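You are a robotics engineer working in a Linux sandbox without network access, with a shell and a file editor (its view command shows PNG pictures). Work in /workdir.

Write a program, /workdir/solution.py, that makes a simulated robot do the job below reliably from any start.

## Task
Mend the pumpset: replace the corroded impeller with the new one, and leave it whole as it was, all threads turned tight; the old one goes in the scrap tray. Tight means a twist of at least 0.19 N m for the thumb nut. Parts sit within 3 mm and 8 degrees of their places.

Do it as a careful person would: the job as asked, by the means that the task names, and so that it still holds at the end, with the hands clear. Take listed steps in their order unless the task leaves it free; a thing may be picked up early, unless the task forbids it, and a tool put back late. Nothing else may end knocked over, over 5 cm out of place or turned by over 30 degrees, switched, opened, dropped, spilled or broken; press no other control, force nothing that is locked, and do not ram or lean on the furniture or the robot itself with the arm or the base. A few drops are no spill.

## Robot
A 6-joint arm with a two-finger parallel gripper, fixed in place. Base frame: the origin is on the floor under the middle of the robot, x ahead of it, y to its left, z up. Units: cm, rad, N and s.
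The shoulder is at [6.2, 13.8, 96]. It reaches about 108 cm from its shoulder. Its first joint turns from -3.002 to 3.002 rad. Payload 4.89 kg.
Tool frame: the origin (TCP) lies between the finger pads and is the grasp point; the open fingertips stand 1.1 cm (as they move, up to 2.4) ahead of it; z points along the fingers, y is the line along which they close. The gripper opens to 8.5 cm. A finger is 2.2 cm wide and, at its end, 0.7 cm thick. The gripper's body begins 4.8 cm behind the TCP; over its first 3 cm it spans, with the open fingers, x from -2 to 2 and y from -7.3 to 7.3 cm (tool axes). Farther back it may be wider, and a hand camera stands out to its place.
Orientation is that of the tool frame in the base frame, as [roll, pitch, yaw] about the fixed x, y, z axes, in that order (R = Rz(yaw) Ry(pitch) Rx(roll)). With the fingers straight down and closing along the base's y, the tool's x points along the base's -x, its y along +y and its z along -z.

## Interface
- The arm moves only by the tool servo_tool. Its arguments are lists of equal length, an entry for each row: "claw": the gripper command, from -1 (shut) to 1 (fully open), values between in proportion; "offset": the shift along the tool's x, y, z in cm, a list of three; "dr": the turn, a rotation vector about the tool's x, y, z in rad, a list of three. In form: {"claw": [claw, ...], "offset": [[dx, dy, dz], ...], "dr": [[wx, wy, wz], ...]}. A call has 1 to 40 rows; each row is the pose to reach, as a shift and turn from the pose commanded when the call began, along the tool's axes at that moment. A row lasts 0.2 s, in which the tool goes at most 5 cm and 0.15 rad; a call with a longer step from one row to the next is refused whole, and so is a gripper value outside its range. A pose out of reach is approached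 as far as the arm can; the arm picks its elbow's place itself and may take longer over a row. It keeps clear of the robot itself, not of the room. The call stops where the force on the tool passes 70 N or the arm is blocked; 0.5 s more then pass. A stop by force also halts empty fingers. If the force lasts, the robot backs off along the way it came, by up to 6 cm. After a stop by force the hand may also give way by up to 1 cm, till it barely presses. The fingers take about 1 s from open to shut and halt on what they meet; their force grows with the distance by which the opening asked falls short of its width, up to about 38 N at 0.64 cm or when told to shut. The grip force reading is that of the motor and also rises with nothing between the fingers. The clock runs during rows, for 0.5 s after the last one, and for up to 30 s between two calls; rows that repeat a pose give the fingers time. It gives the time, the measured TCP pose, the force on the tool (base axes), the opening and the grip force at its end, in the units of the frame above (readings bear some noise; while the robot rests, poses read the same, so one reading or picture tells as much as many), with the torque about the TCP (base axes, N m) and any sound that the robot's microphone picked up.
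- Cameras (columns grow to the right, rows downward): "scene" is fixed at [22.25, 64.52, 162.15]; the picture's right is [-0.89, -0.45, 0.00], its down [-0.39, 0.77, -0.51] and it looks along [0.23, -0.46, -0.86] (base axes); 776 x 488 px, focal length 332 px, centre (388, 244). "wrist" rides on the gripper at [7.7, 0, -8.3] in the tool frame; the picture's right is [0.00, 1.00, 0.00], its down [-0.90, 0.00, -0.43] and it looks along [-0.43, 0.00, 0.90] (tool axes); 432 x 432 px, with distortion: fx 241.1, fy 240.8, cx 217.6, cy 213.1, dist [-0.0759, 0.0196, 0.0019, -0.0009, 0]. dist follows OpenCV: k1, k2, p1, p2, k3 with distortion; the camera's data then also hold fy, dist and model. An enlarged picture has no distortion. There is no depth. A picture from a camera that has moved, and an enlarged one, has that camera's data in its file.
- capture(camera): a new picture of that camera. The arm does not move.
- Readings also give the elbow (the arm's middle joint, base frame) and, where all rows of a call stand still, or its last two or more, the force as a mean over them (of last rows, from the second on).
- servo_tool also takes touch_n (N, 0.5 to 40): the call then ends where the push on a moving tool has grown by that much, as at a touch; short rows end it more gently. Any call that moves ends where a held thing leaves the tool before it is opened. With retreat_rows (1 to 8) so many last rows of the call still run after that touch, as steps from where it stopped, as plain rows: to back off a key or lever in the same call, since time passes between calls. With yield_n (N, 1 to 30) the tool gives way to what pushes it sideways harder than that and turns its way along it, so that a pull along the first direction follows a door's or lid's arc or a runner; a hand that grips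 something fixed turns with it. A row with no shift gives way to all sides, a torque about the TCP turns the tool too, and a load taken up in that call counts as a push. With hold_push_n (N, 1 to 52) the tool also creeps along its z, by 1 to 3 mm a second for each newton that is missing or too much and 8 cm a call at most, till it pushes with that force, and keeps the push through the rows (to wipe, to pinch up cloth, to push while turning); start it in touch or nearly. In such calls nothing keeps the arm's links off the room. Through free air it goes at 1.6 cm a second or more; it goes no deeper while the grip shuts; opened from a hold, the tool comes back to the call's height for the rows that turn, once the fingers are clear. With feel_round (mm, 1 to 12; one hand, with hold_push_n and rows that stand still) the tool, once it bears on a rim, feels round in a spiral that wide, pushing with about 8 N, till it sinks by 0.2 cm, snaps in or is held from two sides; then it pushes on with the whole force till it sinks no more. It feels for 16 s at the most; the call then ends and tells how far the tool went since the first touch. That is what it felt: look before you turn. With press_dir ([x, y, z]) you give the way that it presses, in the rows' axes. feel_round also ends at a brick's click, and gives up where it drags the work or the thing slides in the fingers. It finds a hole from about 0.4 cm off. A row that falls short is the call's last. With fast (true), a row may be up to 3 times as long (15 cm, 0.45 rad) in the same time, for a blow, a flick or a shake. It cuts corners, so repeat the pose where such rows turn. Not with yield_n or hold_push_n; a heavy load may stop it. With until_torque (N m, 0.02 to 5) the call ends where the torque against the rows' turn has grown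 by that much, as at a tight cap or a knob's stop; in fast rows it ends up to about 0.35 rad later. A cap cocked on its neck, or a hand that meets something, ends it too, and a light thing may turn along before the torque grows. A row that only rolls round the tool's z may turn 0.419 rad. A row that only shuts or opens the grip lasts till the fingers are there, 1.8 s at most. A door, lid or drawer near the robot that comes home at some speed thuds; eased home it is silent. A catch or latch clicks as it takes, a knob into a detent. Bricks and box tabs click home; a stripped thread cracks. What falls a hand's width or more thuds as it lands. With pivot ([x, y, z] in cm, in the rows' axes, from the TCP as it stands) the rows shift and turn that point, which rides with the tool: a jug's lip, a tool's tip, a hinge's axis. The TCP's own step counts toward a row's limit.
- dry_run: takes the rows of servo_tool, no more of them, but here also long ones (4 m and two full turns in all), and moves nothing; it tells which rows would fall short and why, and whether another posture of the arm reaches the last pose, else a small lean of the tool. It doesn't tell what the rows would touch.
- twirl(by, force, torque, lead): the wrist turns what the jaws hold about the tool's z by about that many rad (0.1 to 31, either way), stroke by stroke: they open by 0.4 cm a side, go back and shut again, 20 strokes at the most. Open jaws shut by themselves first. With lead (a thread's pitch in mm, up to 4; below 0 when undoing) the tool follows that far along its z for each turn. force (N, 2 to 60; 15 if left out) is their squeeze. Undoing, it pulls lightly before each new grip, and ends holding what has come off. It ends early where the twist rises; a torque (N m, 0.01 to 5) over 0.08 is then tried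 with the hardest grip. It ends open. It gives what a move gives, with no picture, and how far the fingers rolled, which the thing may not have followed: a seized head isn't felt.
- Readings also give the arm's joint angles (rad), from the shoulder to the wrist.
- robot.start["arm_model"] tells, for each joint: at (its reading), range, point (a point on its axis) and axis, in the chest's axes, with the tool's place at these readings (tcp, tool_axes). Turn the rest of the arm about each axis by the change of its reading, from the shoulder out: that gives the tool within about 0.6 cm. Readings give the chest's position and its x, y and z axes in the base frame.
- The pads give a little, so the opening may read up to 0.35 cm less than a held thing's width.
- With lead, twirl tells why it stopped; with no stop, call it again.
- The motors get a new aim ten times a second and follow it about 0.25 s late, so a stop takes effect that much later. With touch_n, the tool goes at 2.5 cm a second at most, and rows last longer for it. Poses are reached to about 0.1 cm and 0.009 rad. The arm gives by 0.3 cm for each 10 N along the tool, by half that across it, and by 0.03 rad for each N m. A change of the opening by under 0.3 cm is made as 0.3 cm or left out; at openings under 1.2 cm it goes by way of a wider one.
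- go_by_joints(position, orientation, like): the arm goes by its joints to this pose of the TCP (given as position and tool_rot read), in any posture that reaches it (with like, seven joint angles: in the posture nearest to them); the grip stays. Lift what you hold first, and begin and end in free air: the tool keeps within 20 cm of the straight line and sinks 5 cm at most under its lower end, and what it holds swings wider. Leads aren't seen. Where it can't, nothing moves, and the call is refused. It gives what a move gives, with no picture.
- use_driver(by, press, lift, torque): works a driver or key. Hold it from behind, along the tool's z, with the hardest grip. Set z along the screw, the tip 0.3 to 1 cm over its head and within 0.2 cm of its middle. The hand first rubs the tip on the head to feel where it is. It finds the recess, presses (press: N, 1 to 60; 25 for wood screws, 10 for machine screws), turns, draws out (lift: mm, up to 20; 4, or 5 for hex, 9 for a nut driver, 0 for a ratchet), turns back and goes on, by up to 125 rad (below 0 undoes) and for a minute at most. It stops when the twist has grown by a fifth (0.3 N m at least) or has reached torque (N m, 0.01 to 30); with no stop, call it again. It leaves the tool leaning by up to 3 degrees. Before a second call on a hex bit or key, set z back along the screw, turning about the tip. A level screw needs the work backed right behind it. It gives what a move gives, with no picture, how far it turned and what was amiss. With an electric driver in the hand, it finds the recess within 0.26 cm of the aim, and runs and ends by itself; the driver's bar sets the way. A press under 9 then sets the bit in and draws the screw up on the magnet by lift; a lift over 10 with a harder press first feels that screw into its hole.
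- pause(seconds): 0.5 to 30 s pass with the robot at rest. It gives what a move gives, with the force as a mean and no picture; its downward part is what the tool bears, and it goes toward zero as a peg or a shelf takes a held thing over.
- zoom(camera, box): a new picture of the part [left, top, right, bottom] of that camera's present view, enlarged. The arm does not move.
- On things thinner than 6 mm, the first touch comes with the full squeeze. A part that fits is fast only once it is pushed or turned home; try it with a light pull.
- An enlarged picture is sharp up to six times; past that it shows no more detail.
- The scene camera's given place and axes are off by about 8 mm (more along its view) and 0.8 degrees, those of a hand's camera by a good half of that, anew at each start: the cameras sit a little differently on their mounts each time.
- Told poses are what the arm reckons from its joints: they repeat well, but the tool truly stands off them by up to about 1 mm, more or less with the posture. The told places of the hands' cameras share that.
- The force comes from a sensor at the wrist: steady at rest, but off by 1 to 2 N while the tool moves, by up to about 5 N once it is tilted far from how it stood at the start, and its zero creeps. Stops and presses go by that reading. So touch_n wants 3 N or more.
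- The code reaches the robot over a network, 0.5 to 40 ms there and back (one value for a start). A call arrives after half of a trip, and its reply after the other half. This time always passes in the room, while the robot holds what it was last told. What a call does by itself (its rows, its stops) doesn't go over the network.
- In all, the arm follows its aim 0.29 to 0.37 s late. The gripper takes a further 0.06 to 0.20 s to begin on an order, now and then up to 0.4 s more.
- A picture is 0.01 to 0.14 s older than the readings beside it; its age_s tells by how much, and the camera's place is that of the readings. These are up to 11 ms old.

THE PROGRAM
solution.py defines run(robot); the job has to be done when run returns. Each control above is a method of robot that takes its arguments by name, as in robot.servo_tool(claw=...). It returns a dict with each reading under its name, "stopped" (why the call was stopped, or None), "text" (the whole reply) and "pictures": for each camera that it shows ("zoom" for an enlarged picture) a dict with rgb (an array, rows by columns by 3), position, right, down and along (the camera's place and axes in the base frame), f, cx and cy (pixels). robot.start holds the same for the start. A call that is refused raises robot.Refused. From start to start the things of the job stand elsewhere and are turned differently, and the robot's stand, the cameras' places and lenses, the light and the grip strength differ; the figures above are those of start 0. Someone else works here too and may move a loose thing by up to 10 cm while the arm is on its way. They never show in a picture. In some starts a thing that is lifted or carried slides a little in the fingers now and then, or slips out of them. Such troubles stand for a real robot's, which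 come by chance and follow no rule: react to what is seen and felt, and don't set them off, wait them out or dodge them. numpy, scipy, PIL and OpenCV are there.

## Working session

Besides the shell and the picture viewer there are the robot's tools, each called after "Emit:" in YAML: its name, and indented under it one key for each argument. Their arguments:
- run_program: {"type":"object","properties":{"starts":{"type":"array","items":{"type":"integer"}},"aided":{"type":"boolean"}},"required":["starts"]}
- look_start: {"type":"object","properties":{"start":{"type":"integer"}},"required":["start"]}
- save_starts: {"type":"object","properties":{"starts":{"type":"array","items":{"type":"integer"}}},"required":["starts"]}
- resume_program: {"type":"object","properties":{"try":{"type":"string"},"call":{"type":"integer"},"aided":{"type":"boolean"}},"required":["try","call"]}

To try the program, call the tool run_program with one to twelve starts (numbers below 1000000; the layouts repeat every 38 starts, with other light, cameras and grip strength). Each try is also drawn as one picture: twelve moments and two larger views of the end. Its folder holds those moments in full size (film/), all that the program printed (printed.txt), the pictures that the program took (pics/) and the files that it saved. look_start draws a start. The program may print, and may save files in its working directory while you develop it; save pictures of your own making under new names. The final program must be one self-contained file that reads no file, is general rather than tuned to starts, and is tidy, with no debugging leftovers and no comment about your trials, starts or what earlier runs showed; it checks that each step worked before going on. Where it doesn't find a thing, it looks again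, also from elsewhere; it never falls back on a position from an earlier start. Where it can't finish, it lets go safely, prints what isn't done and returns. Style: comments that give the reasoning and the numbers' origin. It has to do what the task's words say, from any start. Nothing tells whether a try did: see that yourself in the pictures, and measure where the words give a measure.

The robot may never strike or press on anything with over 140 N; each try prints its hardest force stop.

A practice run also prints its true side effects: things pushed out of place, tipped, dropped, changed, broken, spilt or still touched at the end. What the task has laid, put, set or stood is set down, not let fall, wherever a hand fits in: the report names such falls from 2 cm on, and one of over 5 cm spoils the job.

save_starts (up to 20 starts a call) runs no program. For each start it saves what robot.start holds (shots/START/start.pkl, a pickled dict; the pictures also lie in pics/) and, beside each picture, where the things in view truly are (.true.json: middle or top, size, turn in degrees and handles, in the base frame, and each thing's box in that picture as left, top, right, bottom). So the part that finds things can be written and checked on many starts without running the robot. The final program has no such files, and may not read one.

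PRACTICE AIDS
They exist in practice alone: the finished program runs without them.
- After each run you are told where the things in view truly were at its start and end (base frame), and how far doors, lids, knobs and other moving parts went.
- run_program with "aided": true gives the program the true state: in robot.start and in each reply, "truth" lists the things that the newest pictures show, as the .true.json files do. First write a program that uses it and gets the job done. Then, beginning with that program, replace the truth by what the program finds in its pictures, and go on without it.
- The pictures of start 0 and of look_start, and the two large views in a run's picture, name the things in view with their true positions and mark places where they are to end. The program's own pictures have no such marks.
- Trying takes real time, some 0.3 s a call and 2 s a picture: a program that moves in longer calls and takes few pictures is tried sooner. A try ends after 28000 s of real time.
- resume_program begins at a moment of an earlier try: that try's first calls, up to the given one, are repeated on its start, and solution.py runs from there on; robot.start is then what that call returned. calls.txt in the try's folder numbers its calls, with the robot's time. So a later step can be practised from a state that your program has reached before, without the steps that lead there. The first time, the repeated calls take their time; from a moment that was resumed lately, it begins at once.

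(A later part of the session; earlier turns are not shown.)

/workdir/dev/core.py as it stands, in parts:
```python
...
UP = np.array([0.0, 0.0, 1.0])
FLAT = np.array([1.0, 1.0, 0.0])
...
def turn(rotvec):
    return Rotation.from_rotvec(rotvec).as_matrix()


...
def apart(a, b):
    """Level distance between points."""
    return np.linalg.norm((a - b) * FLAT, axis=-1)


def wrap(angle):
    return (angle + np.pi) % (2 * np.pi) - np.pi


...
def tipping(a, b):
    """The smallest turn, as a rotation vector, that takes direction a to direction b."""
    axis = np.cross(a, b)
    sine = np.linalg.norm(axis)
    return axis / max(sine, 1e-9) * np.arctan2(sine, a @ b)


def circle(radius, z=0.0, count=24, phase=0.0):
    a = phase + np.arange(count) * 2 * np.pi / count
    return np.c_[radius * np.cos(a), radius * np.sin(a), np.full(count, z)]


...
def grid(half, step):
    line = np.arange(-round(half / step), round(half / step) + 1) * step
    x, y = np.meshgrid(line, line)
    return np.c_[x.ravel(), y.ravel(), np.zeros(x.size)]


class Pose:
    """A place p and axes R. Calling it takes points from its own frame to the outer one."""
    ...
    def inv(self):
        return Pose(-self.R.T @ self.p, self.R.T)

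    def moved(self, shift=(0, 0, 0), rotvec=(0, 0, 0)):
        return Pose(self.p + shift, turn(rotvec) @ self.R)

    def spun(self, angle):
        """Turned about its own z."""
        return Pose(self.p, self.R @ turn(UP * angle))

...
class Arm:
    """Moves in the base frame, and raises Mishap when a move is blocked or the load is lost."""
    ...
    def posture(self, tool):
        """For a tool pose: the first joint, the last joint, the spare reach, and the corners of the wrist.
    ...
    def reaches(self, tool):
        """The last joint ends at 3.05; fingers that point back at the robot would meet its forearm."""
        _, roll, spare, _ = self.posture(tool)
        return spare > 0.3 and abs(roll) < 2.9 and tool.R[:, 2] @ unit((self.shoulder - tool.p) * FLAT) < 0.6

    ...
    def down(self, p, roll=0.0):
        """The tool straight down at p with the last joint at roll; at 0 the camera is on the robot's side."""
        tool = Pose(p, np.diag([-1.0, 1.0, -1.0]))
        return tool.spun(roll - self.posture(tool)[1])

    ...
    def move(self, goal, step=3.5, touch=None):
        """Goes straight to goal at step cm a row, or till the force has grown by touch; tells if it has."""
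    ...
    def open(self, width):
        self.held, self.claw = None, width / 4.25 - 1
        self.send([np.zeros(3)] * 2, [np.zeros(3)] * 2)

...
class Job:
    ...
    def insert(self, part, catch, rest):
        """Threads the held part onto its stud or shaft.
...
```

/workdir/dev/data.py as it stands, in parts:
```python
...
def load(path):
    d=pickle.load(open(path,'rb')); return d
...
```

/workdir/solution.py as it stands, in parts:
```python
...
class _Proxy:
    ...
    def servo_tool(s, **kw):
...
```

```bash
cd /workdir && cat dev/L.sh; sh dev/L.sh 018_start35 'slipped out' 6 95 1 | cut -c1-260
```

```text
#!/bin/sh
# L.sh run pattern before after : log without servo lines
grep -v '^ *[0-9.]*    #' runs/$1/log.txt | grep -v ' > ' | grep -v '   fit ' | sed 's/| est //; s/ true c/ T/; s/ err.*//' | grep -m${5:-1} -B$3 -A$4 -E "$2" | cut -c1-190
 528.6 < track True P(43.56 42.23 74.07 y70.6 l0.0) T[43.6, 42.3, 75.2] y151.0 t0
 533.7 < reach_in  P(43.56 42.23 74.07 y70.6 l0.0) T[43.6, 42.3, 75.2] y151.0 t0
 538.6 < lift  P(43.53 42.23 76.65 y70.6 l0.0) T[43.6, 42.2, 77.8] y151.0 t0
 538.6 < take  P(43.53 42.23 76.65 y70.6 l0.0) T[43.6, 42.2, 77.8] y151.0 t0
 538.6 < inspect True P(43.52 42.22 76.63 y70.6 l0.2) T[43.6, 42.2, 77.8] y151.0 t0
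 538.6 < fetch  P(43.52 42.22 76.63 y70.6 l0.2) T[43.6, 42.2, 77.8] y151.0 t0
 540.7 ! insert Mishap('the thumb nut slipped out of the fingers')
 540.7 ! fit_nut Mishap('the thumb nut slipped out of the fingers')
 540.7    TRUTH [('new impeller', [55.6, 55.5, 90.4], 0), ('pump cover', [55.6, 55.5, 91.4], 0), ('thumb nut', [30.9, 44.9, 75.8], 63), ('thumb nut', [39.5, 47.3, 75.2], 0), ('thumb nut', [3
 540.7 < back_off 
 540.7 < height inf P(43.47 42.21 94.21 y70.6 l0.2) T[37.4, 40.2, 75.2] y-163.0 t0
 545.7 < track False P(43.47 42.21 94.21 y70.6 l0.2) T[37.4, 40.2, 75.2] y-163.0 t0
 545.7 < spot True P(28.95 35.98 75.34 y99.8 l-89.9) T[27.7, 35.9, 75.2] y-81.0 t90
 549.9 < track True P(28.86 36.03 75.35 y99.9 l-89.7) T[27.7, 35.9, 75.2] y-81.0 t90
 549.9 < find view P(28.86 36.03 75.35 y99.9 l-89.7) T[27.7, 35.9, 75.2] y-81.0 t90
 549.9 < choose [Way(P(26.61 35.64 76.89 y-170.1 l-25.8) w2.5 c0.85 roll 0.68 skew 65) 0.531] P(28.86 36.03 75.35 y99.9 l-89.7) T[27.7, 35.9, 75.2] y-81.0 t90
 562.1 < choose [Way(P(26.61 35.64 76.89 y-170.1 l-25.8) w2.5 c0.85 roll 0.68 skew 65) 0.531] P(28.86 36.03 75.35 y99.9 l-89.7) T[27.7, 35.9, 75.2] y-81.0 t90
 569.0 < track True P(28.83 36.02 75.34 y99.9 l-89.7) T[27.7, 35.9, 75.2] y-81.0 t90
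 576.5 < reach_in  P(28.83 36.02 75.34 y99.9 l-89.7) T[27.7, 35.9, 75.2] y-81.0 t90
 583.4 < lift  P(26.59 35.62 80.10 y99.8 l-89.7) T[25.5, 35.4, 80.0] y-80.0 t90
 583.4 < take  P(26.59 35.62 80.10 y99.8 l-89.7) T[25.5, 35.4, 80.0] y-80.0 t90
 583.4 < inspect True P(26.59 35.57 80.08 y100.8 l-89.7) T[25.5, 35.4, 80.0] y-80.0 t90
 583.4 < take  P(26.59 35.57 80.08 y100.8 l-89.7) T[25.5, 35.4, 80.0] y-80.0 t90
 583.4 < free_place [43.51, 42.36, 74.07] P(26.59 35.57 80.08 y100.8 l-89.7) T[25.5, 35.4, 80.0] y-80.0 t90
 583.4 < choose [Way(P(44.26 40.94 76.35 y113.7 l-64.6) w2.5 c0.00 roll 0.98 skew 65) 0.000] P(26.59 35.57 80.08 y100.8 l-89.7) T[25.5, 35.4, 80.0] y-80.0 t90
 595.9 < inspect True P(65.95 43.04 97.47 y101.4 l-89.9) T[64.9, 42.8, 97.4] y-80.0 t90
 595.9 ! set_down Mishap("the thumb nut didn't come down on a bare surface")
 598.5 < back_off  P(63.01 42.49 97.48 y101.4 l-89.9) T[61.9, 42.3, 97.4] y-80.0 t90
 611.6 ! park Mishap("the thumb nut didn't come down on a bare surface")
 611.6 ! fetch Mishap("the thumb nut didn't come down on a bare surface")
 611.6 ! fit_nut Mishap("the thumb nut didn't come down on a bare surface")
 611.6    TRUTH [('new impeller', [55.6, 55.5, 90.4], 0), ('pump cover', [55.6, 55.5, 91.4], 0), ('thumb nut', [32.3, 36.7, 114.3], 105), ('thumb nut', [39.5, 47.3, 75.2], 0), ('thumb nut', 
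 611.6 < back_off  P(32.66 37.74 114.71 y126.3 l-76.9) T[32.3, 36.7, 114.3] y-124.0 t105
 611.6 < height inf P(32.66 37.74 114.71 y126.3 l-76.9) T[32.3, 36.7, 114.3] y-124.0 t105
 611.6 < take  P(32.66 37.74 114.71 y126.3 l-76.9) T[32.3, 36.7, 114.3] y-124.0 t105
 611.6 < inspect True P(32.44 37.64 114.61 y127.5 l-76.8) T[32.3, 36.7, 114.3] y-124.0 t105
 611.6 < take  P(32.44 37.64 114.61 y127.5 l-76.8) T[32.3, 36.7, 114.3] y-124.0 t105
 611.6 < free_place [45.29, 41.36, 74.07] P(32.44 37.64 114.61 y127.5 l-76.8) T[32.3, 36.7, 114.3] y-124.0 t105
 611.6 < choose [Way(P(46.06 40.36 76.62 y125.6 l-51.6) w2.5 c1.51 roll 0.95 skew 66) 0.589] P(32.44 37.64 114.61 y127.5 l-76.8) T[32.3, 36.7, 114.3] y-124.0 t105
 623.7 < inspect True P(61.24 59.23 115.89 y123.8 l-66.5) T[60.6, 58.4, 115.3] y-72.0 t113
 623.7 ! set_down Mishap("the thumb nut didn't come down on a bare surface")
 626.2 < back_off  P(58.94 57.36 115.33 y123.8 l-66.5) T[58.3, 56.6, 114.8] y-72.0 t113
 635.2 ! park Mishap("the thumb nut didn't come down on a bare surface")
 635.2 ! fetch Mishap("the thumb nut didn't come down on a bare surface")
 635.2 ! fit_nut Mishap("the thumb nut didn't come down on a bare surface")
 635.2    TRUTH [('new impeller', [55.6, 55.5, 90.4], 0), ('pump cover', [55.6, 55.5, 91.4], 0), ('thumb nut', [44.8, 28.1, 130.0], 118), ('thumb nut', [39.5, 47.3, 75.2], 0), ('thumb nut', 
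 635.2 < back_off  P(44.80 29.10 130.56 y132.9 l-63.2) T[44.8, 28.1, 130.0] y-85.0 t118
 635.2 < height inf P(44.80 29.10 130.56 y132.9 l-63.2) T[44.8, 28.1, 130.0] y-85.0 t118
 635.2 < take  P(44.80 29.10 130.56 y132.9 l-63.2) T[44.8, 28.1, 130.0] y-85.0 t118
 635.2 < inspect True P(44.78 29.09 130.54 y132.2 l-63.2) T[44.8, 28.1, 130.0] y-85.0 t118
 635.2 < take  P(44.78 29.09 130.54 y132.2 l-63.2) T[44.8, 28.1, 130.0] y-85.0 t118
 635.2 ! free_place Mishap('there is no free place for the thumb nut')
 635.2 < back_off  P(44.78 29.09 130.54 y132.2 l-63.2) T[44.8, 28.1, 130.0] y-85.0 t118
 641.6 ! park Mishap('there is no free place for the thumb nut')
 641.6 ! fetch Mishap('there is no free place for the thumb nut')
 641.6 ! fit_nut Mishap('there is no free place for the thumb nut')
 641.6    TRUTH [('new impeller', [55.6, 55.5, 90.4], 0), ('pump cover', [55.6, 55.5, 91.4], 0), ('thumb nut', [44.7, 28.1, 130.0], 118), ('thumb nut', [39.5, 47.3, 75.2], 0), ('thumb nut', 
 641.6 < back_off  P(44.76 29.10 130.58 y131.9 l-63.1) T[44.7, 28.1, 130.0] y-85.0 t118
 641.6 < height inf P(44.76 29.10 130.58 y131.9 l-63.1) T[44.7, 28.1, 130.0] y-85.0 t118
 641.6 < take  P(44.76 29.10 130.58 y131.9 l-63.1) T[44.7, 28.1, 130.0] y-85.0 t118
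 641.6 < inspect True P(44.76 29.09 130.60 y131.9 l-63.1) T[44.7, 28.1, 130.0] y-85.0 t118
 641.6 < take  P(44.76 29.09 130.60 y131.9 l-63.1) T[44.7, 28.1, 130.0] y-85.0 t118
 641.6 ! free_place Mishap('there is no free place for the thumb nut')
 641.6 < back_off  P(44.76 29.09 130.60 y131.9 l-63.1) T[44.7, 28.1, 130.0] y-85.0 t118
 648.0 ! park Mishap('there is no free place for the thumb nut')
 648.0 ! fetch Mishap('there is no free place for the thumb nut')
 648.0 ! fit_nut Mishap('there is no free place for the thumb nut')
 648.0    TRUTH [('new impeller', [55.6, 55.5, 90.4], 0), ('pump cover', [55.6, 55.5, 91.4], 0), ('thumb nut', [44.7, 28.1, 130.0], 118), ('thumb nut', [39.5, 47.3, 75.2], 0), ('thumb nut', 
 648.0 < back_off  P(44.74 29.10 130.55 y131.7 l-63.0) T[44.7, 28.1, 130.0] y-85.0 t118
 648.0 < height inf P(44.74 29.10 130.55 y131.7 l-63.0) T[44.7, 28.1, 130.0] y-85.0 t118
 648.0 < take  P(44.74 29.10 130.55 y131.7 l-63.0) T[44.7, 28.1, 130.0] y-85.0 t118
 648.0 < inspect True P(44.73 29.09 130.54 y131.5 l-63.1) T[44.7, 28.1, 130.0] y-85.0 t118
 648.0 < take  P(44.73 29.09 130.54 y131.5 l-63.1) T[44.7, 28.1, 130.0] y-85.0 t118
 648.0 ! free_place Mishap('there is no free place for the thumb nut')
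 648.0 < back_off  P(44.73 29.09 130.54 y131.5 l-63.1) T[44.7, 28.1, 130.0] y-85.0 t118
 654.4 ! park Mishap('there is no free place for the thumb nut')
 654.4 ! fetch Mishap('there is no free place for the thumb nut')
 654.4 ! fit_nut Mishap('there is no free place for the thumb nut')
 654.4    TRUTH [('new impeller', [55.6, 55.5, 90.4], 0), ('pump cover', [55.6, 55.5, 91.4], 0), ('thumb nut', [44.8, 28.1, 130.0], 118), ('thumb nut', [39.5, 47.3, 75.2], 0), ('thumb nut', 
 654.4 < back_off  P(44.76 29.10 130.55 y131.8 l-63.1) T[44.8, 28.1, 130.0] y-85.0 t118
 654.4 < height inf P(44.76 29.10 130.55 y131.8 l-63.1) T[44.8, 28.1, 130.0] y-85.0 t118
 654.4 < take  P(44.76 29.10 130.55 y131.8 l-63.1) T[44.8, 28.1, 130.0] y-85.0 t118
 654.4 < inspect True P(44.60 28.92 130.47 y133.4 l-63.1) T[44.8, 28.1, 130.0] y-85.0 t118
 654.4 < take  P(44.60 28.92 130.47 y133.4 l-63.1) T[44.8, 28.1, 130.0] y-85.0 t118
 654.4 ! free_place Mishap('there is no free place for the thumb nut')
 654.4 < back_off  P(44.60 28.92 130.47 y133.4 l-63.1) T[44.8, 28.1, 130.0] y-85.0 t118
 660.7 ! park Mishap('there is no free place for the thumb nut')
 660.7 ! fetch Mishap('there is no free place for the thumb nut')
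 660.7 ! fit_nut Mishap('there is no free place for the thumb nut')
 660.7    TRUTH [('new impeller', [55.6, 55.5, 90.4], 0), ('pump cover', [55.6, 55.5, 91.4], 0), ('thumb nut', [44.7, 28.1, 129.9], 118), ('thumb nut', [39.5, 47.3, 75.2], 0), ('thumb nut', 
 660.7 < back_off  P(44.56 28.97 130.43 y133.0 l-63.0) T[44.7, 28.1, 129.9] y-86.0 t118
 660.7 < take  P(44.56 28.97 130.43 y133.0 l-63.0) T[44.7, 28.1, 129.9] y-86.0 t118
 660.7 ! free_place Mishap('there is no free place for the thumb nut')
 660.7 < back_off  P(44.56 28.97 130.43 y133.0 l-63.0) T[44.7, 28.1, 129.9] y-86.0 t118
 666.9 ! park Mishap('there is no free place for the thumb nut')
 666.9 ! withdraw Mishap('there is no free place for the thumb nut')
 666.9    TRUTH [('new impeller', [55.6, 55.5, 90.4], 0), ('pump cover', [55.6, 55.5, 91.4], 0), ('thumb nut', [44.7, 28.1, 130.0], 118), ('thumb nut', [39.5, 47.3, 75.2], 0), ('thumb nut', 
 666.9 < back_off  P(44.53 28.92 130.50 y133.4 l-63.1) T[44.7, 28.1, 130.0] y-85.0 t118
 666.9 < back_off  P(44.53 28.92 130.50 y133.4 l-63.1) T[44.7, 28.1, 130.0] y-85.0 t118
 666.9 < take  P(44.53 28.92 130.50 y133.4 l-63.1) T[44.7, 28.1, 130.0] y-85.0 t118
 666.9 ! free_place Mishap('there is no free place for the thumb nut')
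 666.9 < back_off  P(44.53 28.92 130.50 y133.4 l-63.1) T[44.7, 28.1, 130.0] y-85.0 t118
```

View /workdir/runs/018_start35/film.png

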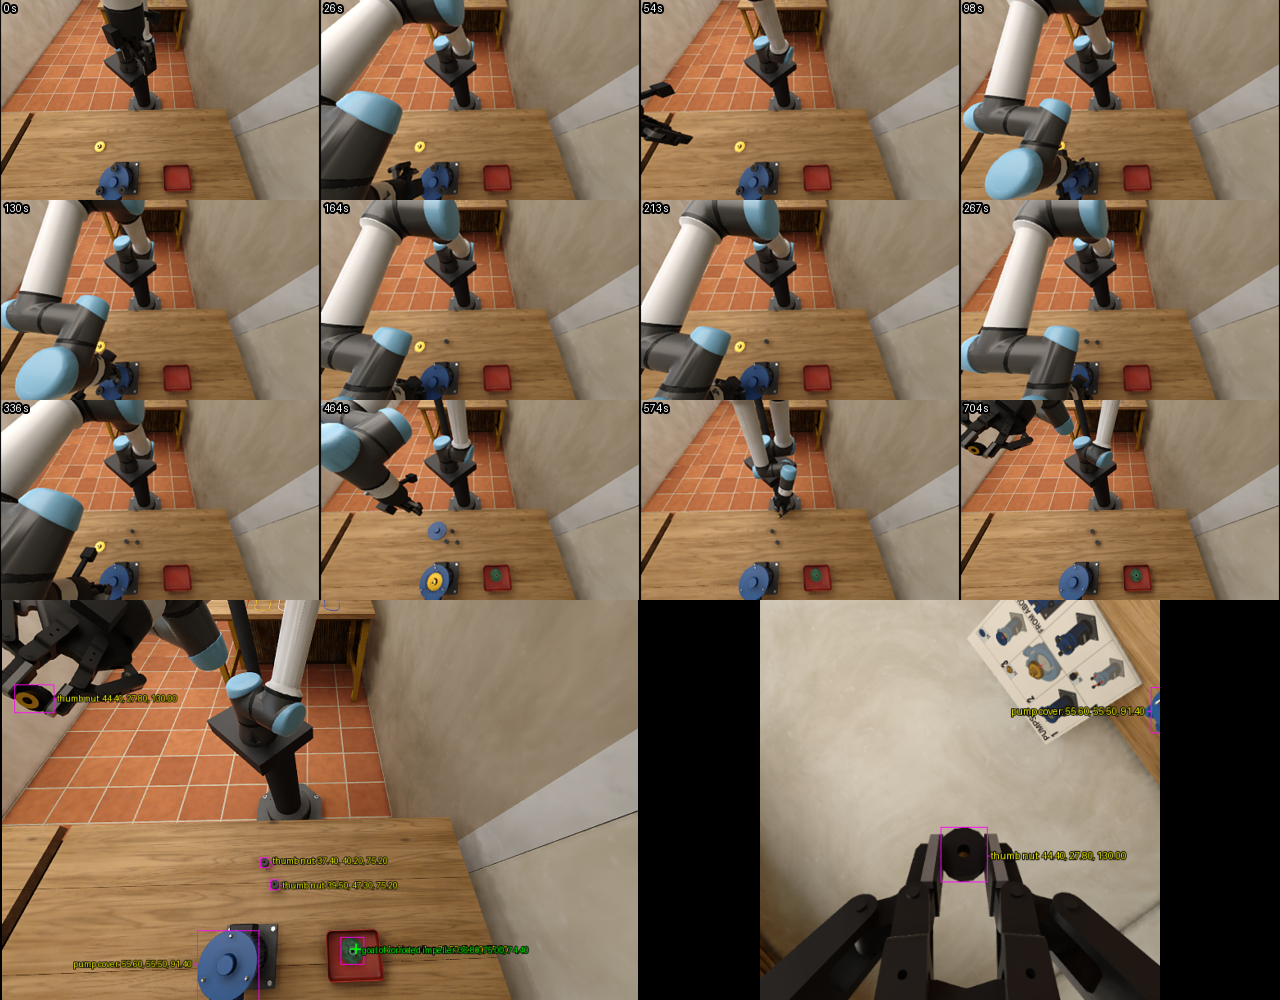

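```bash
cd /workdir && awk '$1>=576 && $1<=626' runs/018_start35/log.txt | grep '   #' | cut -c1-330; grep -n -E '^ *(29[0-9]|30[0-9])' runs/018_start35/calls.txt | head -3 | cut -c1-300
```

```text
 576.5    #283 rows 9 {'touch_n': 6} p [26.58, 35.6, 76.91] F [-0.5, 1.3, 1.2] M [-0.17, 0.02, -0.08] w 3.45 j6 0.67  
 578.0    #284 rows 2  p [26.58, 35.59, 76.91] F [-0.3, 1.4, 1.6] M [-0.2, 0.04, -0.09] w 2.41 j6 0.67  
 583.4    #285 rows 24 {'touch_n': 10} p [24.34, 35.19, 81.67] F [-0.2, 0.9, -0.1] M [-0.11, 0.01, -0.05] w 2.41 j6 0.71  
 583.4    #286 zoom [171, 226, 273, 328]
 583.4    # transit 114.8 thumb nut
 585.6    #287 rows 12  p [24.31, 35.21, 99.02] F [-0.7, 1.4, 0.0] M [-0.18, -0.04, -0.08] w 2.41 j6 0.71  ["out of reach, approached as far as the arm can: row 6 (row 6: the arm would meet the robot's body; short by 2.5 cm and 0.0 rad)"]
 586.4    #288 rows 23  p [24.47, 35.32, 99.05] F [-0.9, 1.4, -0.1] M [-0.18, -0.11, -0.09] w 2.41 j6 0.71  ["out of reach, approached as far as the arm can: row 1 (row 1: the arm would meet the robot's body; short by 0.9 cm and 0.087 rad)"]
 589.5    #289 rows 12  p [58.53, 41.65, 99.11] F [-0.9, 1.4, 0.0] M [-0.18, -0.11, -0.09] w 2.41 j6 0.32  
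 595.9    #290 rows 29 {'touch_n': 4} p [63.71, 42.67, 99.09] F [-0.6, 1.2, 0.1] M [-0.14, -0.05, -0.07] w 2.41 j6 0.30  
 595.9    #291 zoom [170, 226, 271, 327]
 598.5    #292 rows 9 {'touch_n': 30} p [60.77, 42.12, 99.1] F [0.4, 1.8, 0.4] M [-0.22, 0.11, -0.09] w 2.41 j6 0.31  
 598.5    # transit 114.8 thumb nut
 601.8    #293 rows 13  p [24.42, 35.23, 99.02] F [0.4, 1.0, 0.1] M [-0.1, 0.08, -0.07] w 2.41 j6 0.71  
 606.4    #294 rows 20  p [24.72, 33.78, 83.19] F [-4.2, 4.1, 0.3] M [-0.12, -0.02, -0.63] w 2.41 j6 -1.41  ['out of reach, approached as far as the arm can: row 20 (row 20: joint 4 at its end (1 is at the shoulder); short by 0.4 cm and 0.035 rad)']
 607.2    #295 rows 5  p [24.72, 33.78, 83.19] F [-4.1, 3.8, 0.9] M [-0.13, 0.06, -0.59] w 2.41 j6 -1.42  ['out of reach, approached as far as the arm can: row 1 (row 1: joint 4 at its end (1 is at the shoulder); short by 0.8 cm and 0.087 rad)']
 608.5    #296 rows 3  p [25.38, 33.98, 83.07] F [-4.7, 3.3, 0.0] M [-0.09, -0.1, -0.53] w 2.41 j6 -1.42  
 608.5    #297 capture 
 608.5    # transit 97.4 thumb nut
 611.6    #298 rows 12  p [30.44, 36.06, 114.61] F [-4.2, 2.9, -0.4] M [-0.08, -0.14, -0.48] w 2.41 j6 -0.98  
 611.6    #299 capture 
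 611.6    #300 zoom [169, 225, 271, 327]
 611.6    # transit 112.8 thumb nut
 614.2    #301 rows 18  p [30.45, 34.32, 109.04] F [-2.2, 2.7, 1.0] M [-0.23, -0.02, -0.34] w 2.41 j6 -0.11  ["out of reach, approached as far as the arm can: row 8 (row 8: the arm would meet the robot's body; short by 0.5 cm and 0.07 rad)"]
 617.2    #302 rows 12  p [54.84, 54.59, 115.25] F [-2.2, 2.9, -0.2] M [-0.23, -0.18, -0.38] w 2.41 j6 -0.22  
 623.7    #303 rows 29 {'touch_n': 4} p [58.82, 57.92, 116.27] F [-2.0, 2.3, 0.6] M [-0.21, -0.07, -0.29] w 2.41 j6 -0.23  
 623.7    #304 zoom [170, 225, 273, 328]
290:290 595.9 s servo_tool
291:291 596.0 s zoom
292:292 598.5 s servo_tool
```

```bash
cd /workdir && cat > dev/exp_dry.py <<'EOF'


def run(robot):
    import pickle
    arm = Arm(robot); rng = np.random.default_rng(1); out = []
    arm.move(arm.down(arm.shoulder + [40, 40, 22]))
    for k in range(420):
        a, d = rng.uniform(0.2, 1.4), rng.uniform(22, 55)
        p = arm.shoulder * FLAT + [d * np.cos(a), d * np.sin(a), rng.choice([76.5, 84, 92, 100, 108, 116])]
        tool = arm.down(p, rng.uniform(-2.8, 2.8))
        h = rng.uniform(0, 2 * np.pi); t = rng.choice([0, 0.3, 0.6, 0.9, 1.15])
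        tool = tool.moved(rotvec=np.array([np.cos(h), np.sin(h), 0]) * t)
        if not arm.reaches(tool): continue
        start = arm.aim
        lean = tipping(start.R[:, 2], tool.R[:, 2]); rest = (turn(lean) @ start.R).T @ tool.R
        twist = np.arctan2(rest[1, 0], rest[0, 0])
        (s0, r0, *_), (s1, r1, *_) = arm.posture(start), arm.posture(tool)
        twist += 2 * np.pi * round((r1 - r0 - wrap(s1 - s0) - twist) / (2 * np.pi))
        if abs(twist) + t > 3.0: 
            pass
        far = tool.p + 0
        path = [start.moved((0, 0, 0), lean * s).spun(twist * s) for s in (0.25, 0.5, 0.75, 1)] + [tool]
        steps = [start.inv() @ q for q in path]
        try:
            r = robot.dry_run(claw=[1] * len(steps), offset=[s.p.tolist() for s in steps], dr=[Rotation.from_matrix(s.R).as_rotvec().tolist() for s in steps])
            out.append((tool.p, tool.R, r['text'], {k: v for k, v in r.items() if k not in ('text', 'pictures')}))
        except robot.Refused as e:
            out.append((tool.p, tool.R, 'REFUSED ' + str(e), {}))
    pickle.dump((arm.shoulder, out), open('dry.pkl', 'wb'))
    arm.aim = arm.pose
    r = robot.servo_tool(claw=[1]*20, offset=[[0, 0, -3.0 * k] for k in range(1, 21)], dr=[[0, 0, 0]] * 20)
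    print({k: v for k, v in r.items() if k not in ('text', 'pictures', 'truth')})
EOF
cat dev/core.py dev/exp_dry.py > solution.py
```

```text
(no output)
```

Emit:
run_program:
  starts: [35]
  aided: true

```text
start 35: the program ran to its end; ended at 14 s after 363 calls; force stops 0; side effects: none; picture: runs/019_start35/film.png
truly, at the start (base frame, cm): new impeller middle [56.2, 32.9, 75.2], turned -110.0 degrees; pump cover middle [55.5, 55.5, 91.4], turned -45.0 degrees; thumb nut middle [52.2, 52.2, 92.1], turned -45.0 degrees; thumb nut middle [60.0, 54.3, 92.1], turned -45.0 degrees; thumb nut middle [54.3, 60.0, 92.1], turned -45.0 degrees; scrap tray top [36.8, 75.0, 74.4], turned -45.0 degrees
truly, at the end (base frame, cm): new impeller middle [56.2, 32.9, 75.2], turned -110.0 degrees; pump cover middle [55.5, 55.5, 91.4], turned -45.0 degrees; thumb nut middle [52.2, 52.2, 92.1], turned -45.0 degrees; thumb nut middle [60.0, 54.3, 92.1], turned -45.0 degrees; thumb nut middle [54.3, 60.0, 92.1], turned -45.0 degrees; scrap tray top [36.8, 75.0, 74.4], turned -45.0 degrees
{'stopped': None, 't': 13.6, 'position': [45.97, 39.97, 140.15], 'tool_rot': [-3.141, 0.003, -2.58], 'contact_force': [0.2, 0.7, 0.0], 'moment': [-0.09, 0.05, -0.01], 'gripper_width': 8.53, 'grip_force': 0.0, 'joint angles': [0.546, 0.571, 0.0, 0.019, 0.595, 1.571, -0.016], 'elbow': [25.3, 12.49, 131.7], 'out of reach, approached as far as the arm can': 'row 8 (row 8: joint 3 at its end (1 is at the shoulder); short by 1.9 cm and 0.0 rad)', "joints allow a turn about the tool's z of": [2.967, -2.967], 'chest position': [0.01, -0.0, 95.98], 'chest axes': [[1.0, 0.0, 0.0], [0.0, 1.0, 0.0], [0.0, 0.0, 1.0]]}
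```

```bash
cd /workdir && cat > dev/t_dry.py <<'EOF'
import sys, pickle, re, numpy as np, collections
sys.path.insert(0, 'dev')
from core import *
sh, out = pickle.load(open('runs/019_start35/dry.pkl', 'rb'))
arm = Arm.__new__(Arm); arm.shoulder = sh
print(out[0][2][:400]); 
c = collections.Counter(); rows = []
for p, R, text, d in out:
    t = Pose(p, R); sw, roll, spare, cs = arm.posture(t)
    m = re.findall(r'row (\d): ([a-z][^;(]*)', text)
    last = [w for r, w in m if r == '5']
    key = last[0].strip() if last else ('early' if m else 'ok')
    c[key] += 1
    fwd = np.array([np.cos(sw), np.sin(sw), 0]); left = np.cross(UP, fwd)
    rows.append((key, apart(cs[0], sh), (cs[2] - sh) @ fwd, cs[2][2] - sh[2], R[:, 2] @ fwd, R[:, 2] @ left, roll, 81.7 - spare, apart(p, sh), p[2]))
print(c)
for r in sorted(rows, key=lambda r: (r[0], r[1])):
    if r[0] not in ('ok',): print('%-32s corner %.0f end %.0f,%.0f zf %.2f zl %.2f roll %.1f |end| %.0f tcp %.0f z%.0f' % r)
print('ok nearest'); 
for r in sorted([r for r in rows if r[0] == 'ok'], key=lambda r: r[1])[:14]: print('%-5s corner %.0f end %.0f,%.0f zf %.2f zl %.2f roll %.1f |end| %.0f tcp %.0f z%.0f' % r)
EOF
python3 dev/t_dry.py | cut -c1-400 | head -120
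```

```text
every row is in reach
Counter({'ok': 291, "the arm would meet the robot's body": 51, 'early': 11, 'joint 6 at its end': 4, "the arm can't take that pose from this posture": 3, 'joint 4 at its end': 1})
early                            corner 19 end 7,33 zf -0.49 zl 0.61 roll 2.5 |end| 34 tcp 28 z108
early                            corner 26 end 14,3 zf 0.46 zl -0.33 roll 2.7 |end| 15 tcp 34 z84
early                            corner 33 end 20,6 zf 0.21 zl 0.52 roll -2.7 |end| 21 tcp 43 z84
early                            corner 35 end 23,-7 zf 0.20 zl -0.89 roll 0.8 |end| 24 tcp 38 z84
early                            corner 42 end 31,33 zf -0.12 zl -0.55 roll 2.6 |end| 45 tcp 38 z108
early                            corner 43 end 35,6 zf 0.53 zl -0.74 roll -2.7 |end| 35 tcp 54 z100
early                            corner 48 end 41,38 zf -0.63 zl -0.67 roll -2.9 |end| 56 tcp 32 z116
early                            corner 49 end 38,38 zf -0.29 zl 0.06 roll 2.5 |end| 54 tcp 43 z108
early                            corner 52 end 40,36 zf -0.09 zl -0.28 roll -2.6 |end| 54 tcp 48 z108
early                            corner 52 end 41,9 zf -0.13 zl -0.90 roll 1.6 |end| 42 tcp 48 z92
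early                            corner 53 end 47,15 zf -0.78 zl 0.47 roll 2.9 |end| 49 tcp 40 z92
joint 4 at its end               corner 21 end 13,-19 zf 0.91 zl 0.00 roll 1.5 |end| 23 tcp 41 z76
joint 6 at its end               corner 7 end -9,14 zf 0.34 zl 0.71 roll -2.2 |end| 18 tcp 25 z100
joint 6 at its end               corner 23 end 9,20 zf 0.00 zl 0.00 roll 2.6 |end| 22 tcp 23 z92
joint 6 at its end               corner 30 end 17,12 zf 0.00 zl 0.00 roll 2.6 |end| 21 tcp 30 z84
joint 6 at its end               corner 46 end 36,27 zf -0.24 zl 0.88 roll 2.8 |end| 45 tcp 51 z108
the arm can't take that pose from this posture corner 3 end -10,36 zf -0.05 zl 0.78 roll 0.2 |end| 38 tcp 22 z116
the arm can't take that pose from this posture corner 4 end -10,24 zf -0.07 zl 0.91 roll 0.1 |end| 27 tcp 27 z108
the arm can't take that pose from this posture corner 9 end -10,40 zf -0.04 zl 0.56 roll -2.7 |end| 42 tcp 22 z116
the arm would meet the robot's body corner 3 end -5,-18 zf 0.79 zl 0.46 roll 2.0 |end| 21 tcp 24 z76
the arm would meet the robot's body corner 6 end -5,-11 zf 0.75 zl 0.52 roll 1.1 |end| 14 tcp 26 z84
the arm would meet the robot's body corner 10 end -10,-7 zf 0.15 zl 0.77 roll -1.1 |end| 12 tcp 29 z76
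the arm would meet the robot's body corner 10 end -10,-11 zf 0.05 zl 0.91 roll -1.7 |end| 15 tcp 33 z76
the arm would meet the robot's body corner 11 end -4,-11 zf 0.91 zl -0.04 roll 2.8 |end| 12 tcp 24 z84
the arm would meet the robot's body corner 12 end -10,13 zf 0.23 zl 0.52 roll -1.8 |end| 16 tcp 25 z92
the arm would meet the robot's body corner 14 end -1,4 zf 0.71 zl 0.34 roll 1.5 |end| 4 tcp 31 z92
the arm would meet the robot's body corner 16 end 3,19 zf 0.78 zl -0.10 roll -1.6 |end| 20 tcp 30 z108
the arm would meet the robot's body corner 16 end 6,-3 zf 0.90 zl -0.16 roll -0.9 |end| 7 tcp 33 z92
the arm would meet the robot's body corner 17 end 5,-5 zf 0.73 zl -0.28 roll 0.5 |end| 7 tcp 30 z84
the arm would meet the robot's body corner 18 end 3,13 zf 0.22 zl 0.52 roll 2.2 |end| 14 tcp 31 z92
the arm would meet the robot's body corner 19 end 7,5 zf 0.44 zl -0.65 roll -0.3 |end| 8 tcp 25 z92
the arm would meet the robot's body corner 22 end 14,13 zf 0.90 zl -0.13 roll 2.4 |end| 19 tcp 41 z108
the arm would meet the robot's body corner 22 end 13,21 zf 0.76 zl -0.51 roll 0.8 |end| 25 tcp 36 z116
the arm would meet the robot's body corner 22 end 9,40 zf 0.30 zl -0.01 roll -1.5 |end| 41 tcp 28 z116
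the arm would meet the robot's body corner 22 end 12,27 zf 0.78 zl -0.06 roll -2.0 |end| 30 tcp 39 z116
the arm would meet the robot's body corner 23 end 9,28 zf 0.00 zl 0.00 roll -1.1 |end| 30 tcp 23 z100
the arm would meet the robot's body corner 23 end 9,28 zf 0.00 zl 0.00 roll 0.1 |end| 30 tcp 23 z100
the arm would meet the robot's body corner 23 end 14,15 zf -0.69 zl 0.60 roll -1.8 |end| 20 tcp 27 z92
the arm would meet the robot's body corner 23 end 9,5 zf 0.00 zl 0.00 roll 1.4 |end| 10 tcp 23 z76
the arm would meet the robot's body corner 23 end 12,4 zf 0.64 zl 0.45 roll -0.5 |end| 13 tcp 42 z92
the arm would meet the robot's body corner 23 end 9,12 zf 0.00 zl 0.00 roll 0.1 |end| 15 tcp 23 z84
the arm would meet the robot's body corner 23 end 13,-5 zf 0.78 zl 0.08 roll -2.6 |end| 14 tcp 41 z84
the arm would meet the robot's body corner 23 end 10,8 zf 0.28 zl 0.10 roll -2.8 |end| 13 tcp 30 z84
the arm would meet the robot's body corner 24 end 15,7 zf -0.75 zl 0.52 roll -0.7 |end| 17 tcp 25 z84
the arm would meet the robot's body corner 24 end 11,25 zf 0.22 zl 0.20 roll 1.2 |end| 27 tcp 31 z100
the arm would meet the robot's body corner 24 end 11,5 zf 0.00 zl 0.00 roll -1.0 |end| 12 tcp 24 z76
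the arm would meet the robot's body corner 24 end 11,5 zf 0.00 zl 0.00 roll 1.9 |end| 12 tcp 24 z76
the arm would meet the robot's body corner 25 end 11,20 zf 0.00 zl 0.00 roll 1.4 |end| 23 tcp 25 z92
the arm would meet the robot's body corner 25 end 11,5 zf 0.00 zl 0.00 roll 0.8 |end| 12 tcp 25 z76
the arm would meet the robot's body corner 27 end 15,-3 zf 0.31 zl -0.47 roll -0.3 |end| 15 tcp 32 z76
the arm would meet the robot's body corner 28 end 15,28 zf 0.00 zl 0.00 roll 0.3 |end| 32 tcp 28 z100
the arm would meet the robot's body corner 28 end 15,46 zf -0.26 zl 0.15 roll -0.4 |end| 48 tcp 25 z116
the arm would meet the robot's body corner 28 end 16,15 zf 0.27 zl -0.74 roll 0.9 |end| 22 tcp 32 z100
the arm would meet the robot's body corner 29 end 17,36 zf 0.37 zl -0.43 roll -1.6 |end| 40 tcp 35 z116
the arm would meet the robot's body corner 29 end 17,40 zf 0.29 zl -0.03 roll -2.0 |end| 43 tcp 35 z116
the arm would meet the robot's body corner 29 end 16,42 zf 0.07 zl -0.29 roll 0.7 |end| 45 tcp 28 z116
the arm would meet the robot's body corner 31 end 18,46 zf -0.26 zl 0.14 roll 0.7 |end| 49 tcp 27 z116
the arm would meet the robot's body corner 31 end 18,20 zf -0.12 zl -0.27 roll 2.5 |end| 27 tcp 26 z92
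the arm would meet the robot's body corner 31 end 18,20 zf 0.00 zl 0.00 roll -2.5 |end| 27 tcp 31 z92
the arm would meet the robot's body corner 32 end 19,35 zf -0.01 zl 0.30 roll 1.7 |end| 40 tcp 35 z108
the arm would meet the robot's body corner 33 end 20,44 zf 0.00 zl 0.00 roll 1.3 |end| 49 tcp 33 z116
the arm would meet the robot's body corner 33 end 21,41 zf 0.21 zl 0.21 roll -2.0 |end| 46 tcp 40 z116
the arm would meet the robot's body corner 35 end 23,28 zf 0.00 zl 0.00 roll -1.9 |end| 36 tcp 35 z100
the arm would meet the robot's body corner 36 end 23,28 zf 0.00 zl 0.00 roll -1.8 |end| 37 tcp 36 z100
the arm would meet the robot's body corner 37 end 25,38 zf -0.30 zl -0.00 roll 2.6 |end| 45 tcp 30 z108
the arm would meet the robot's body corner 38 end 26,42 zf -0.14 zl -0.55 roll 1.2 |end| 49 tcp 32 z116
the arm would meet the robot's body corner 40 end 28,7 zf -0.06 zl -0.91 roll 0.3 |end| 29 tcp 38 z92
the arm would meet the robot's body corner 41 end 29,25 zf -0.11 zl -0.91 roll 1.3 |end| 38 tcp 37 z108
the arm would meet the robot's body corner 41 end 29,13 zf 0.02 zl -0.91 roll 1.4 |end| 32 tcp 40 z100
the arm would meet the robot's body corner 48 end 36,32 zf -0.09 zl -0.91 roll 1.4 |end| 49 tcp 45 z116
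ok nearest
ok    corner 13 end -7,34 zf -0.18 zl 0.54 roll 0.5 |end| 35 tcp 26 z108
ok    corner 14 end -5,38 zf 0.20 zl 0.53 roll 1.8 |end| 38 tcp 27 z116
ok    corner 15 end -1,36 zf -0.36 zl 0.43 roll -1.3 |end| 36 tcp 23 z108
ok    corner 16 end -1,30 zf 0.21 zl 0.53 roll 1.2 |end| 30 tcp 29 z108
ok    corner 16 end -1,31 zf 0.09 zl 0.56 roll -0.2 |end| 31 tcp 29 z108
ok    corner 16 end 4,20 zf 0.68 zl 0.38 roll 0.5 |end| 20 tcp 35 z108
ok    corner 19 end 3,43 zf 0.06 zl 0.29 roll 0.9 |end| 43 tcp 25 z116
ok    corner 20 end 6,40 zf 0.27 zl -0.12 roll 1.6 |end| 41 tcp 24 z116
ok    corner 21 end 8,33 zf -0.44 zl 0.65 roll 0.6 |end| 34 tcp 29 z108
ok    corner 22 end 8,25 zf 0.20 zl 0.22 roll 0.4 |end| 26 tcp 29 z100
ok    corner 22 end 11,34 zf -0.61 zl 0.50 roll -0.5 |end| 36 tcp 25 z108
ok    corner 22 end 8,20 zf 0.00 zl 0.00 roll -2.1 |end| 22 tcp 22 z92
ok    corner 23 end 9,20 zf 0.00 zl 0.00 roll -1.6 |end| 22 tcp 23 z92
ok    corner 23 end 9,44 zf 0.00 zl 0.00 roll 1.0 |end| 45 tcp 23 z116
```

```bash
cd /workdir && cat >> dev/t_dry.py <<'EOF'
print('-----')
import matplotlib; matplotlib.use('Agg'); import matplotlib.pyplot as plt
fig, ax = plt.subplots(1, 2, figsize=(13, 6.5))
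for (p, R, text, d), r in zip(out, rows):
    cs = arm.posture(Pose(p, R))[3]
    col = 'g' if r[0] in ('ok', 'early') else 'r' if 'meet' in r[0] else 'b'
    ax[0].plot(*cs[0][:2], col + '.'); ax[1].plot(r[2], r[3], col + '.')
    if 'meet' in r[0] and r[1] > 32: print(np.round(p), np.round(cs[0]), text[:230].replace('\n', ' | '))
ax[0].plot(*sh[:2], 'k*'); ax[0].axis('equal'); ax[1].axis('equal'); ax[0].grid(); ax[1].grid()
fig.savefig('dev/m2.png', dpi=70)
EOF
python3 dev/t_dry.py 2>&1 | sed -n '/-----/,$p' | cut -c1-330
```

```text
-----
Traceback (most recent call last):
  File "/workdir/dev/t_dry.py", line 22, in <module>
    import matplotlib; matplotlib.use('Agg'); import matplotlib.pyplot as plt
    ^^^^^^^^^^^^^^^^^
ModuleNotFoundError: No module named 'matplotlib'
```

```bash
cd /workdir && sed -i '/^import matplotlib/,$d' dev/t_dry.py && cat >> dev/t_dry.py <<'EOF'
im = np.full((560, 1120, 3), 255, np.uint8)
for k in range(0, 70, 10):
    cv2.circle(im, (int(100 + 7 * sh[0]), int(540 - 7 * sh[1])), 7 * k, (220, 220, 220)); cv2.line(im, (680 + 7 * k, 0), (680 + 7 * k, 560), (220, 220, 220)); cv2.line(im, (560, 380 - 7 * (k - 20)), (1120, 380 - 7 * (k - 20)), (220, 220, 220))
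for (p, R, text, d), r in zip(out, rows):
    cs = arm.posture(Pose(p, R))[3]
    col = (0, 160, 0) if r[0] in ('ok', 'early') else (0, 0, 255) if 'meet' in r[0] else (255, 0, 0)
    cv2.circle(im, (int(100 + 7 * cs[0][0]), int(540 - 7 * cs[0][1])), 3, col, -1); cv2.circle(im, (int(680 + 7 * r[2]), int(380 - 7 * r[3])), 3, col, -1)
    if 'meet' in r[0] and r[1] > 32: print(np.round(p), np.round(cs[0]), text[:230].replace('\n', ' | '))
cv2.imwrite('dev/m2.png', im)
EOF
python3 dev/t_dry.py 2>&1 | sed -n '/-----/,$p' | cut -c1-330
```

```text
-----
[ 25.  35. 116.] [ 24.  28. 139.] would fall short: row 5 (row 5: the arm would meet the robot's body; short by 1.6 cm and 0.0 rad; another posture of the arm reaches the last pose)
[41. 14. 92.] [ 29.  33. 102.] would fall short: row 5 (row 5: the arm would meet the robot's body; short by 31.9 cm and 0.0 rad; another posture of the arm reaches the last pose)
[ 19.  27. 108.] [ 24.  32. 131.] would fall short: row 5 (row 5: the arm would meet the robot's body; short by 0.6 cm and 0.0 rad; no clear posture reaches the last pose from here; it does with the tool turned by [0.07, 0.244, -0.07] rad about the base axes)
[ 15.  34. 100.] [ 15.  34. 124.] would fall short: row 5 (row 5: the arm would meet the robot's body; short by 5.9 cm and 0.0 rad; no clear posture reaches the last pose from here; it does with the tool turned by [0.244, -0.105, 0.0] rad about the base axes)
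[ 11.  31. 116.] [ -1.  37. 136.] would fall short: row 5 (row 5: the arm would meet the robot's body; short by 11.3 cm and 0.0 rad; no clear posture reaches the last pose from here; it does with the tool turned by [-0.227, -0.087, -0.122] rad about the base axes)
[ 41.  13. 108.] [ 31.  33. 118.] would fall short: row 5 (row 5: the arm would meet the robot's body; short by 8.1 cm and 0.0 rad; no clear posture reaches the last pose from here; it does with the tool turned by [-0.157, 0.017, -0.209] rad about the base axes)
[ 43.  17. 100.] [ 29.  34. 110.] would fall short: row 5 (row 5: the arm would meet the robot's body; short by 12.6 cm and 0.0 rad; no clear posture reaches the last pose from here; it does with the tool turned by [-0.087, 0.052, -0.244] rad about the base axes)
[ 48.  17. 116.] [ 37.  37. 126.] would fall short: row 5 (row 5: the arm would meet the robot's body; short by 5.3 cm and 0.0 rad; no clear posture reaches the last pose from here; it does with the tool turned by [-0.14, 0.035, -0.227] rad about the base axes)
[ 18.  31. 116.] [ 18.  31. 140.] would fall short: row 5 (row 5: the arm would meet the robot's body; short by 7.2 cm and 0.0 rad; no clear posture reaches the last pose from here; it does with the tool turned by [-0.227, 0.122, 0.0] rad about the base axes)
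[ 21.  32. 100.] [ 21.  32. 124.] would fall short: row 5 (row 5: the arm would meet the robot's body; short by 2.6 cm and 0.0 rad; no clear posture reaches the last pose from here; it does with the tool turned by [0.227, -0.122, 0.0] rad about the base axes)
```

View /workdir/dev/m2.png

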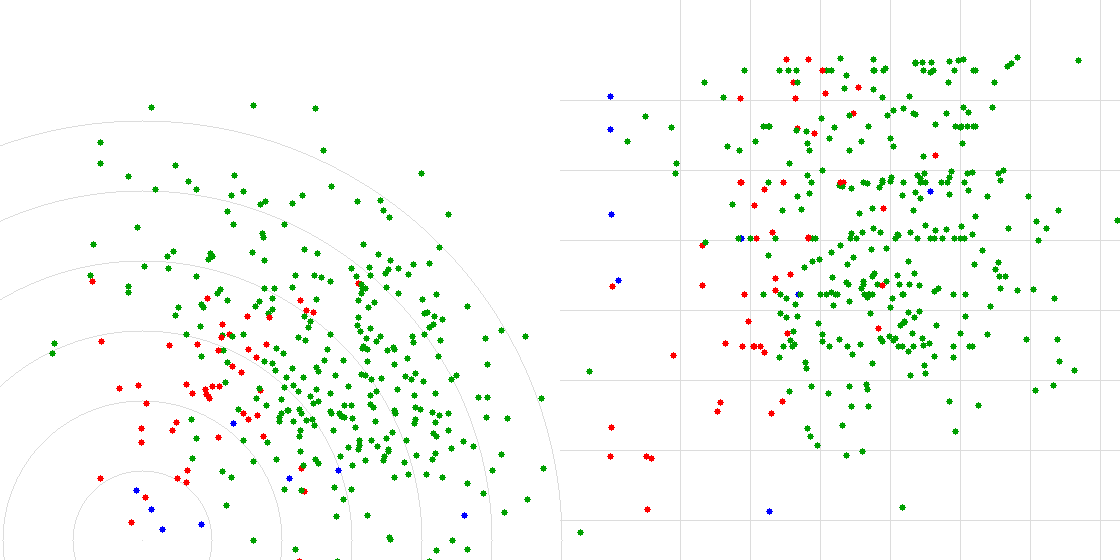

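```bash
cd /workdir && grep -c 'out of reach' runs/01[678]_*/log.txt | grep -v ':0'; grep -h 'out of reach' runs/01[67]_*/log.txt runs/018_start{17,21,23,26,27,28,30,31,33,34,37}/log.txt | cut -c1-260 | head; cat > dev/t_dry2.py <<'EOF'
import sys, pickle, re, numpy as np, collections
sys.path.insert(0, 'dev')
from core import *
sh, out = pickle.load(open('runs/019_start35/dry.pkl', 'rb'))
arm = Arm.__new__(Arm); arm.shoulder = sh
R_ = []
for p, R, text, d in out:
    t = Pose(p, R); sw, roll, spare, cs = arm.posture(t)
    m = re.findall(r'row (\d): ([a-z][^;(]*)', text)
    last = [w for r, w in m if r == '5']
    if m and not last or (last and 'joint 6' in last[0]): continue
    fwd = np.array([np.cos(sw), np.sin(sw), 0]); left = np.cross(UP, fwd)
    e = cs[2] - sh; D = np.linalg.norm(e)
    el = np.degrees(np.arctan2(e[2], e @ fwd) + np.arccos(np.clip((42.5**2 + D*D - 39.2**2) / 85 / D, -1, 1)))
    R_.append((bool(last), el, D, R[:, 2] @ left, R[:, 2] @ fwd, roll, np.degrees(sw), apart(cs[0], sh)))
R_ = np.array(R_)
bad = R_[:, 0] > 0
print('bad with D>25'); 
for r in sorted(R_[bad & (R_[:, 2] > 22)].tolist(), key=lambda r: r[1]): print('el %.0f D %.0f zl %.2f zf %.2f roll %.1f swing %.0f corner %.0f' % tuple(r[1:]))
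for el, D, zl in ((100, 24, -0.85), (103, 24, -0.85), (103, 26, -0.8)):
    ok = (R_[:, 1] < el) & (R_[:, 2] > D) & (R_[:, 3] > zl)
    print(el, D, zl, 'missed', np.sum(ok & bad), 'kept', np.sum(ok & ~bad), 'of', np.sum(~bad))
EOF
python3 dev/t_dry2.py
```

```text
runs/017_start1/log.txt:2
runs/018_start35/log.txt:8
 484.5    #206 rows 11  p [36.46, 30.77, 108.77] F [0.4, 2.0, -0.9] M [-0.21, -0.07, -0.13] w 8.48 j6 0.56  ["out of reach, approached as far as the arm can: row 9 (row 9: the arm would meet the robot's body; short by 2.2 cm and 0.0 rad)"]
1055.3    #500 rows 11  p [36.81, 22.25, 110.14] F [0.4, 1.1, -1.1] M [-0.18, -0.07, -0.08] w 8.52 j6 1.20  ["out of reach, approached as far as the arm can: row 9 (row 9: the arm would meet the robot's body; short by 0.9 cm and 0.0 rad)"]
bad with D>25
el 10 D 23 zl 0.00 zf 0.91 roll 1.5 swing 15 corner 21
el 78 D 29 zl -0.91 zf -0.06 roll 0.3 swing 36 corner 40
el 87 D 32 zl -0.91 zf 0.02 roll 1.4 swing 38 corner 41
el 92 D 49 zl -0.91 zf -0.09 roll 1.4 swing 34 corner 48
el 98 D 38 zl -0.91 zf -0.11 roll 1.3 swing 35 corner 41
el 109 D 49 zl -0.55 zf -0.14 roll 1.2 swing 81 corner 38
el 109 D 37 zl 0.00 zf 0.00 roll -1.8 swing 54 corner 36
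el 110 D 45 zl -0.00 zf -0.30 roll 2.6 swing 40 corner 37
el 110 D 36 zl 0.00 zf 0.00 roll -1.9 swing 44 corner 35
el 112 D 27 zl 0.00 zf 0.00 roll -2.5 swing 36 corner 31
el 112 D 27 zl -0.27 zf -0.12 roll 2.5 swing 44 corner 31
el 116 D 46 zl 0.21 zf 0.21 roll -2.0 swing 35 corner 33
el 116 D 49 zl 0.00 zf 0.00 roll 1.3 swing 47 corner 33
el 118 D 40 zl 0.30 zf -0.01 roll 1.7 swing 43 corner 32
el 118 D 49 zl 0.14 zf -0.26 roll 0.7 swing 33 corner 31
el 122 D 40 zl -0.43 zf 0.37 roll -1.6 swing 75 corner 29
el 122 D 43 zl -0.03 zf 0.29 roll -2.0 swing 48 corner 29
el 122 D 45 zl -0.29 zf 0.07 roll 0.7 swing 42 corner 29
el 122 D 48 zl 0.15 zf -0.26 roll -0.4 swing 35 corner 28
el 123 D 25 zl -0.51 zf 0.76 roll 0.8 swing 56 corner 22
el 124 D 32 zl 0.00 zf 0.00 roll 0.3 swing 32 corner 28
el 127 D 23 zl 0.00 zf 0.00 roll 1.4 swing 32 corner 25
el 129 D 30 zl -0.06 zf 0.78 roll -2.0 swing 30 corner 22
el 131 D 27 zl 0.20 zf 0.22 roll 1.2 swing 33 corner 24
el 134 D 41 zl -0.01 zf 0.30 roll -1.5 swing 36 corner 22
el 136 D 30 zl 0.00 zf 0.00 roll 0.1 swing 32 corner 23
el 136 D 30 zl 0.00 zf 0.00 roll -1.1 swing 31 corner 23
el 159 D 42 zl 0.56 zf -0.04 roll -2.7 swing -75 corner 9
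el 163 D 38 zl 0.78 zf -0.05 roll 0.2 swing -63 corner 3
el 177 D 27 zl 0.91 zf -0.07 roll 0.1 swing -17 corner 4
100 24 -0.85 missed 0 kept 184 of 291
103 24 -0.85 missed 0 kept 196 of 291
103 26 -0.8 missed 0 kept 184 of 291
```

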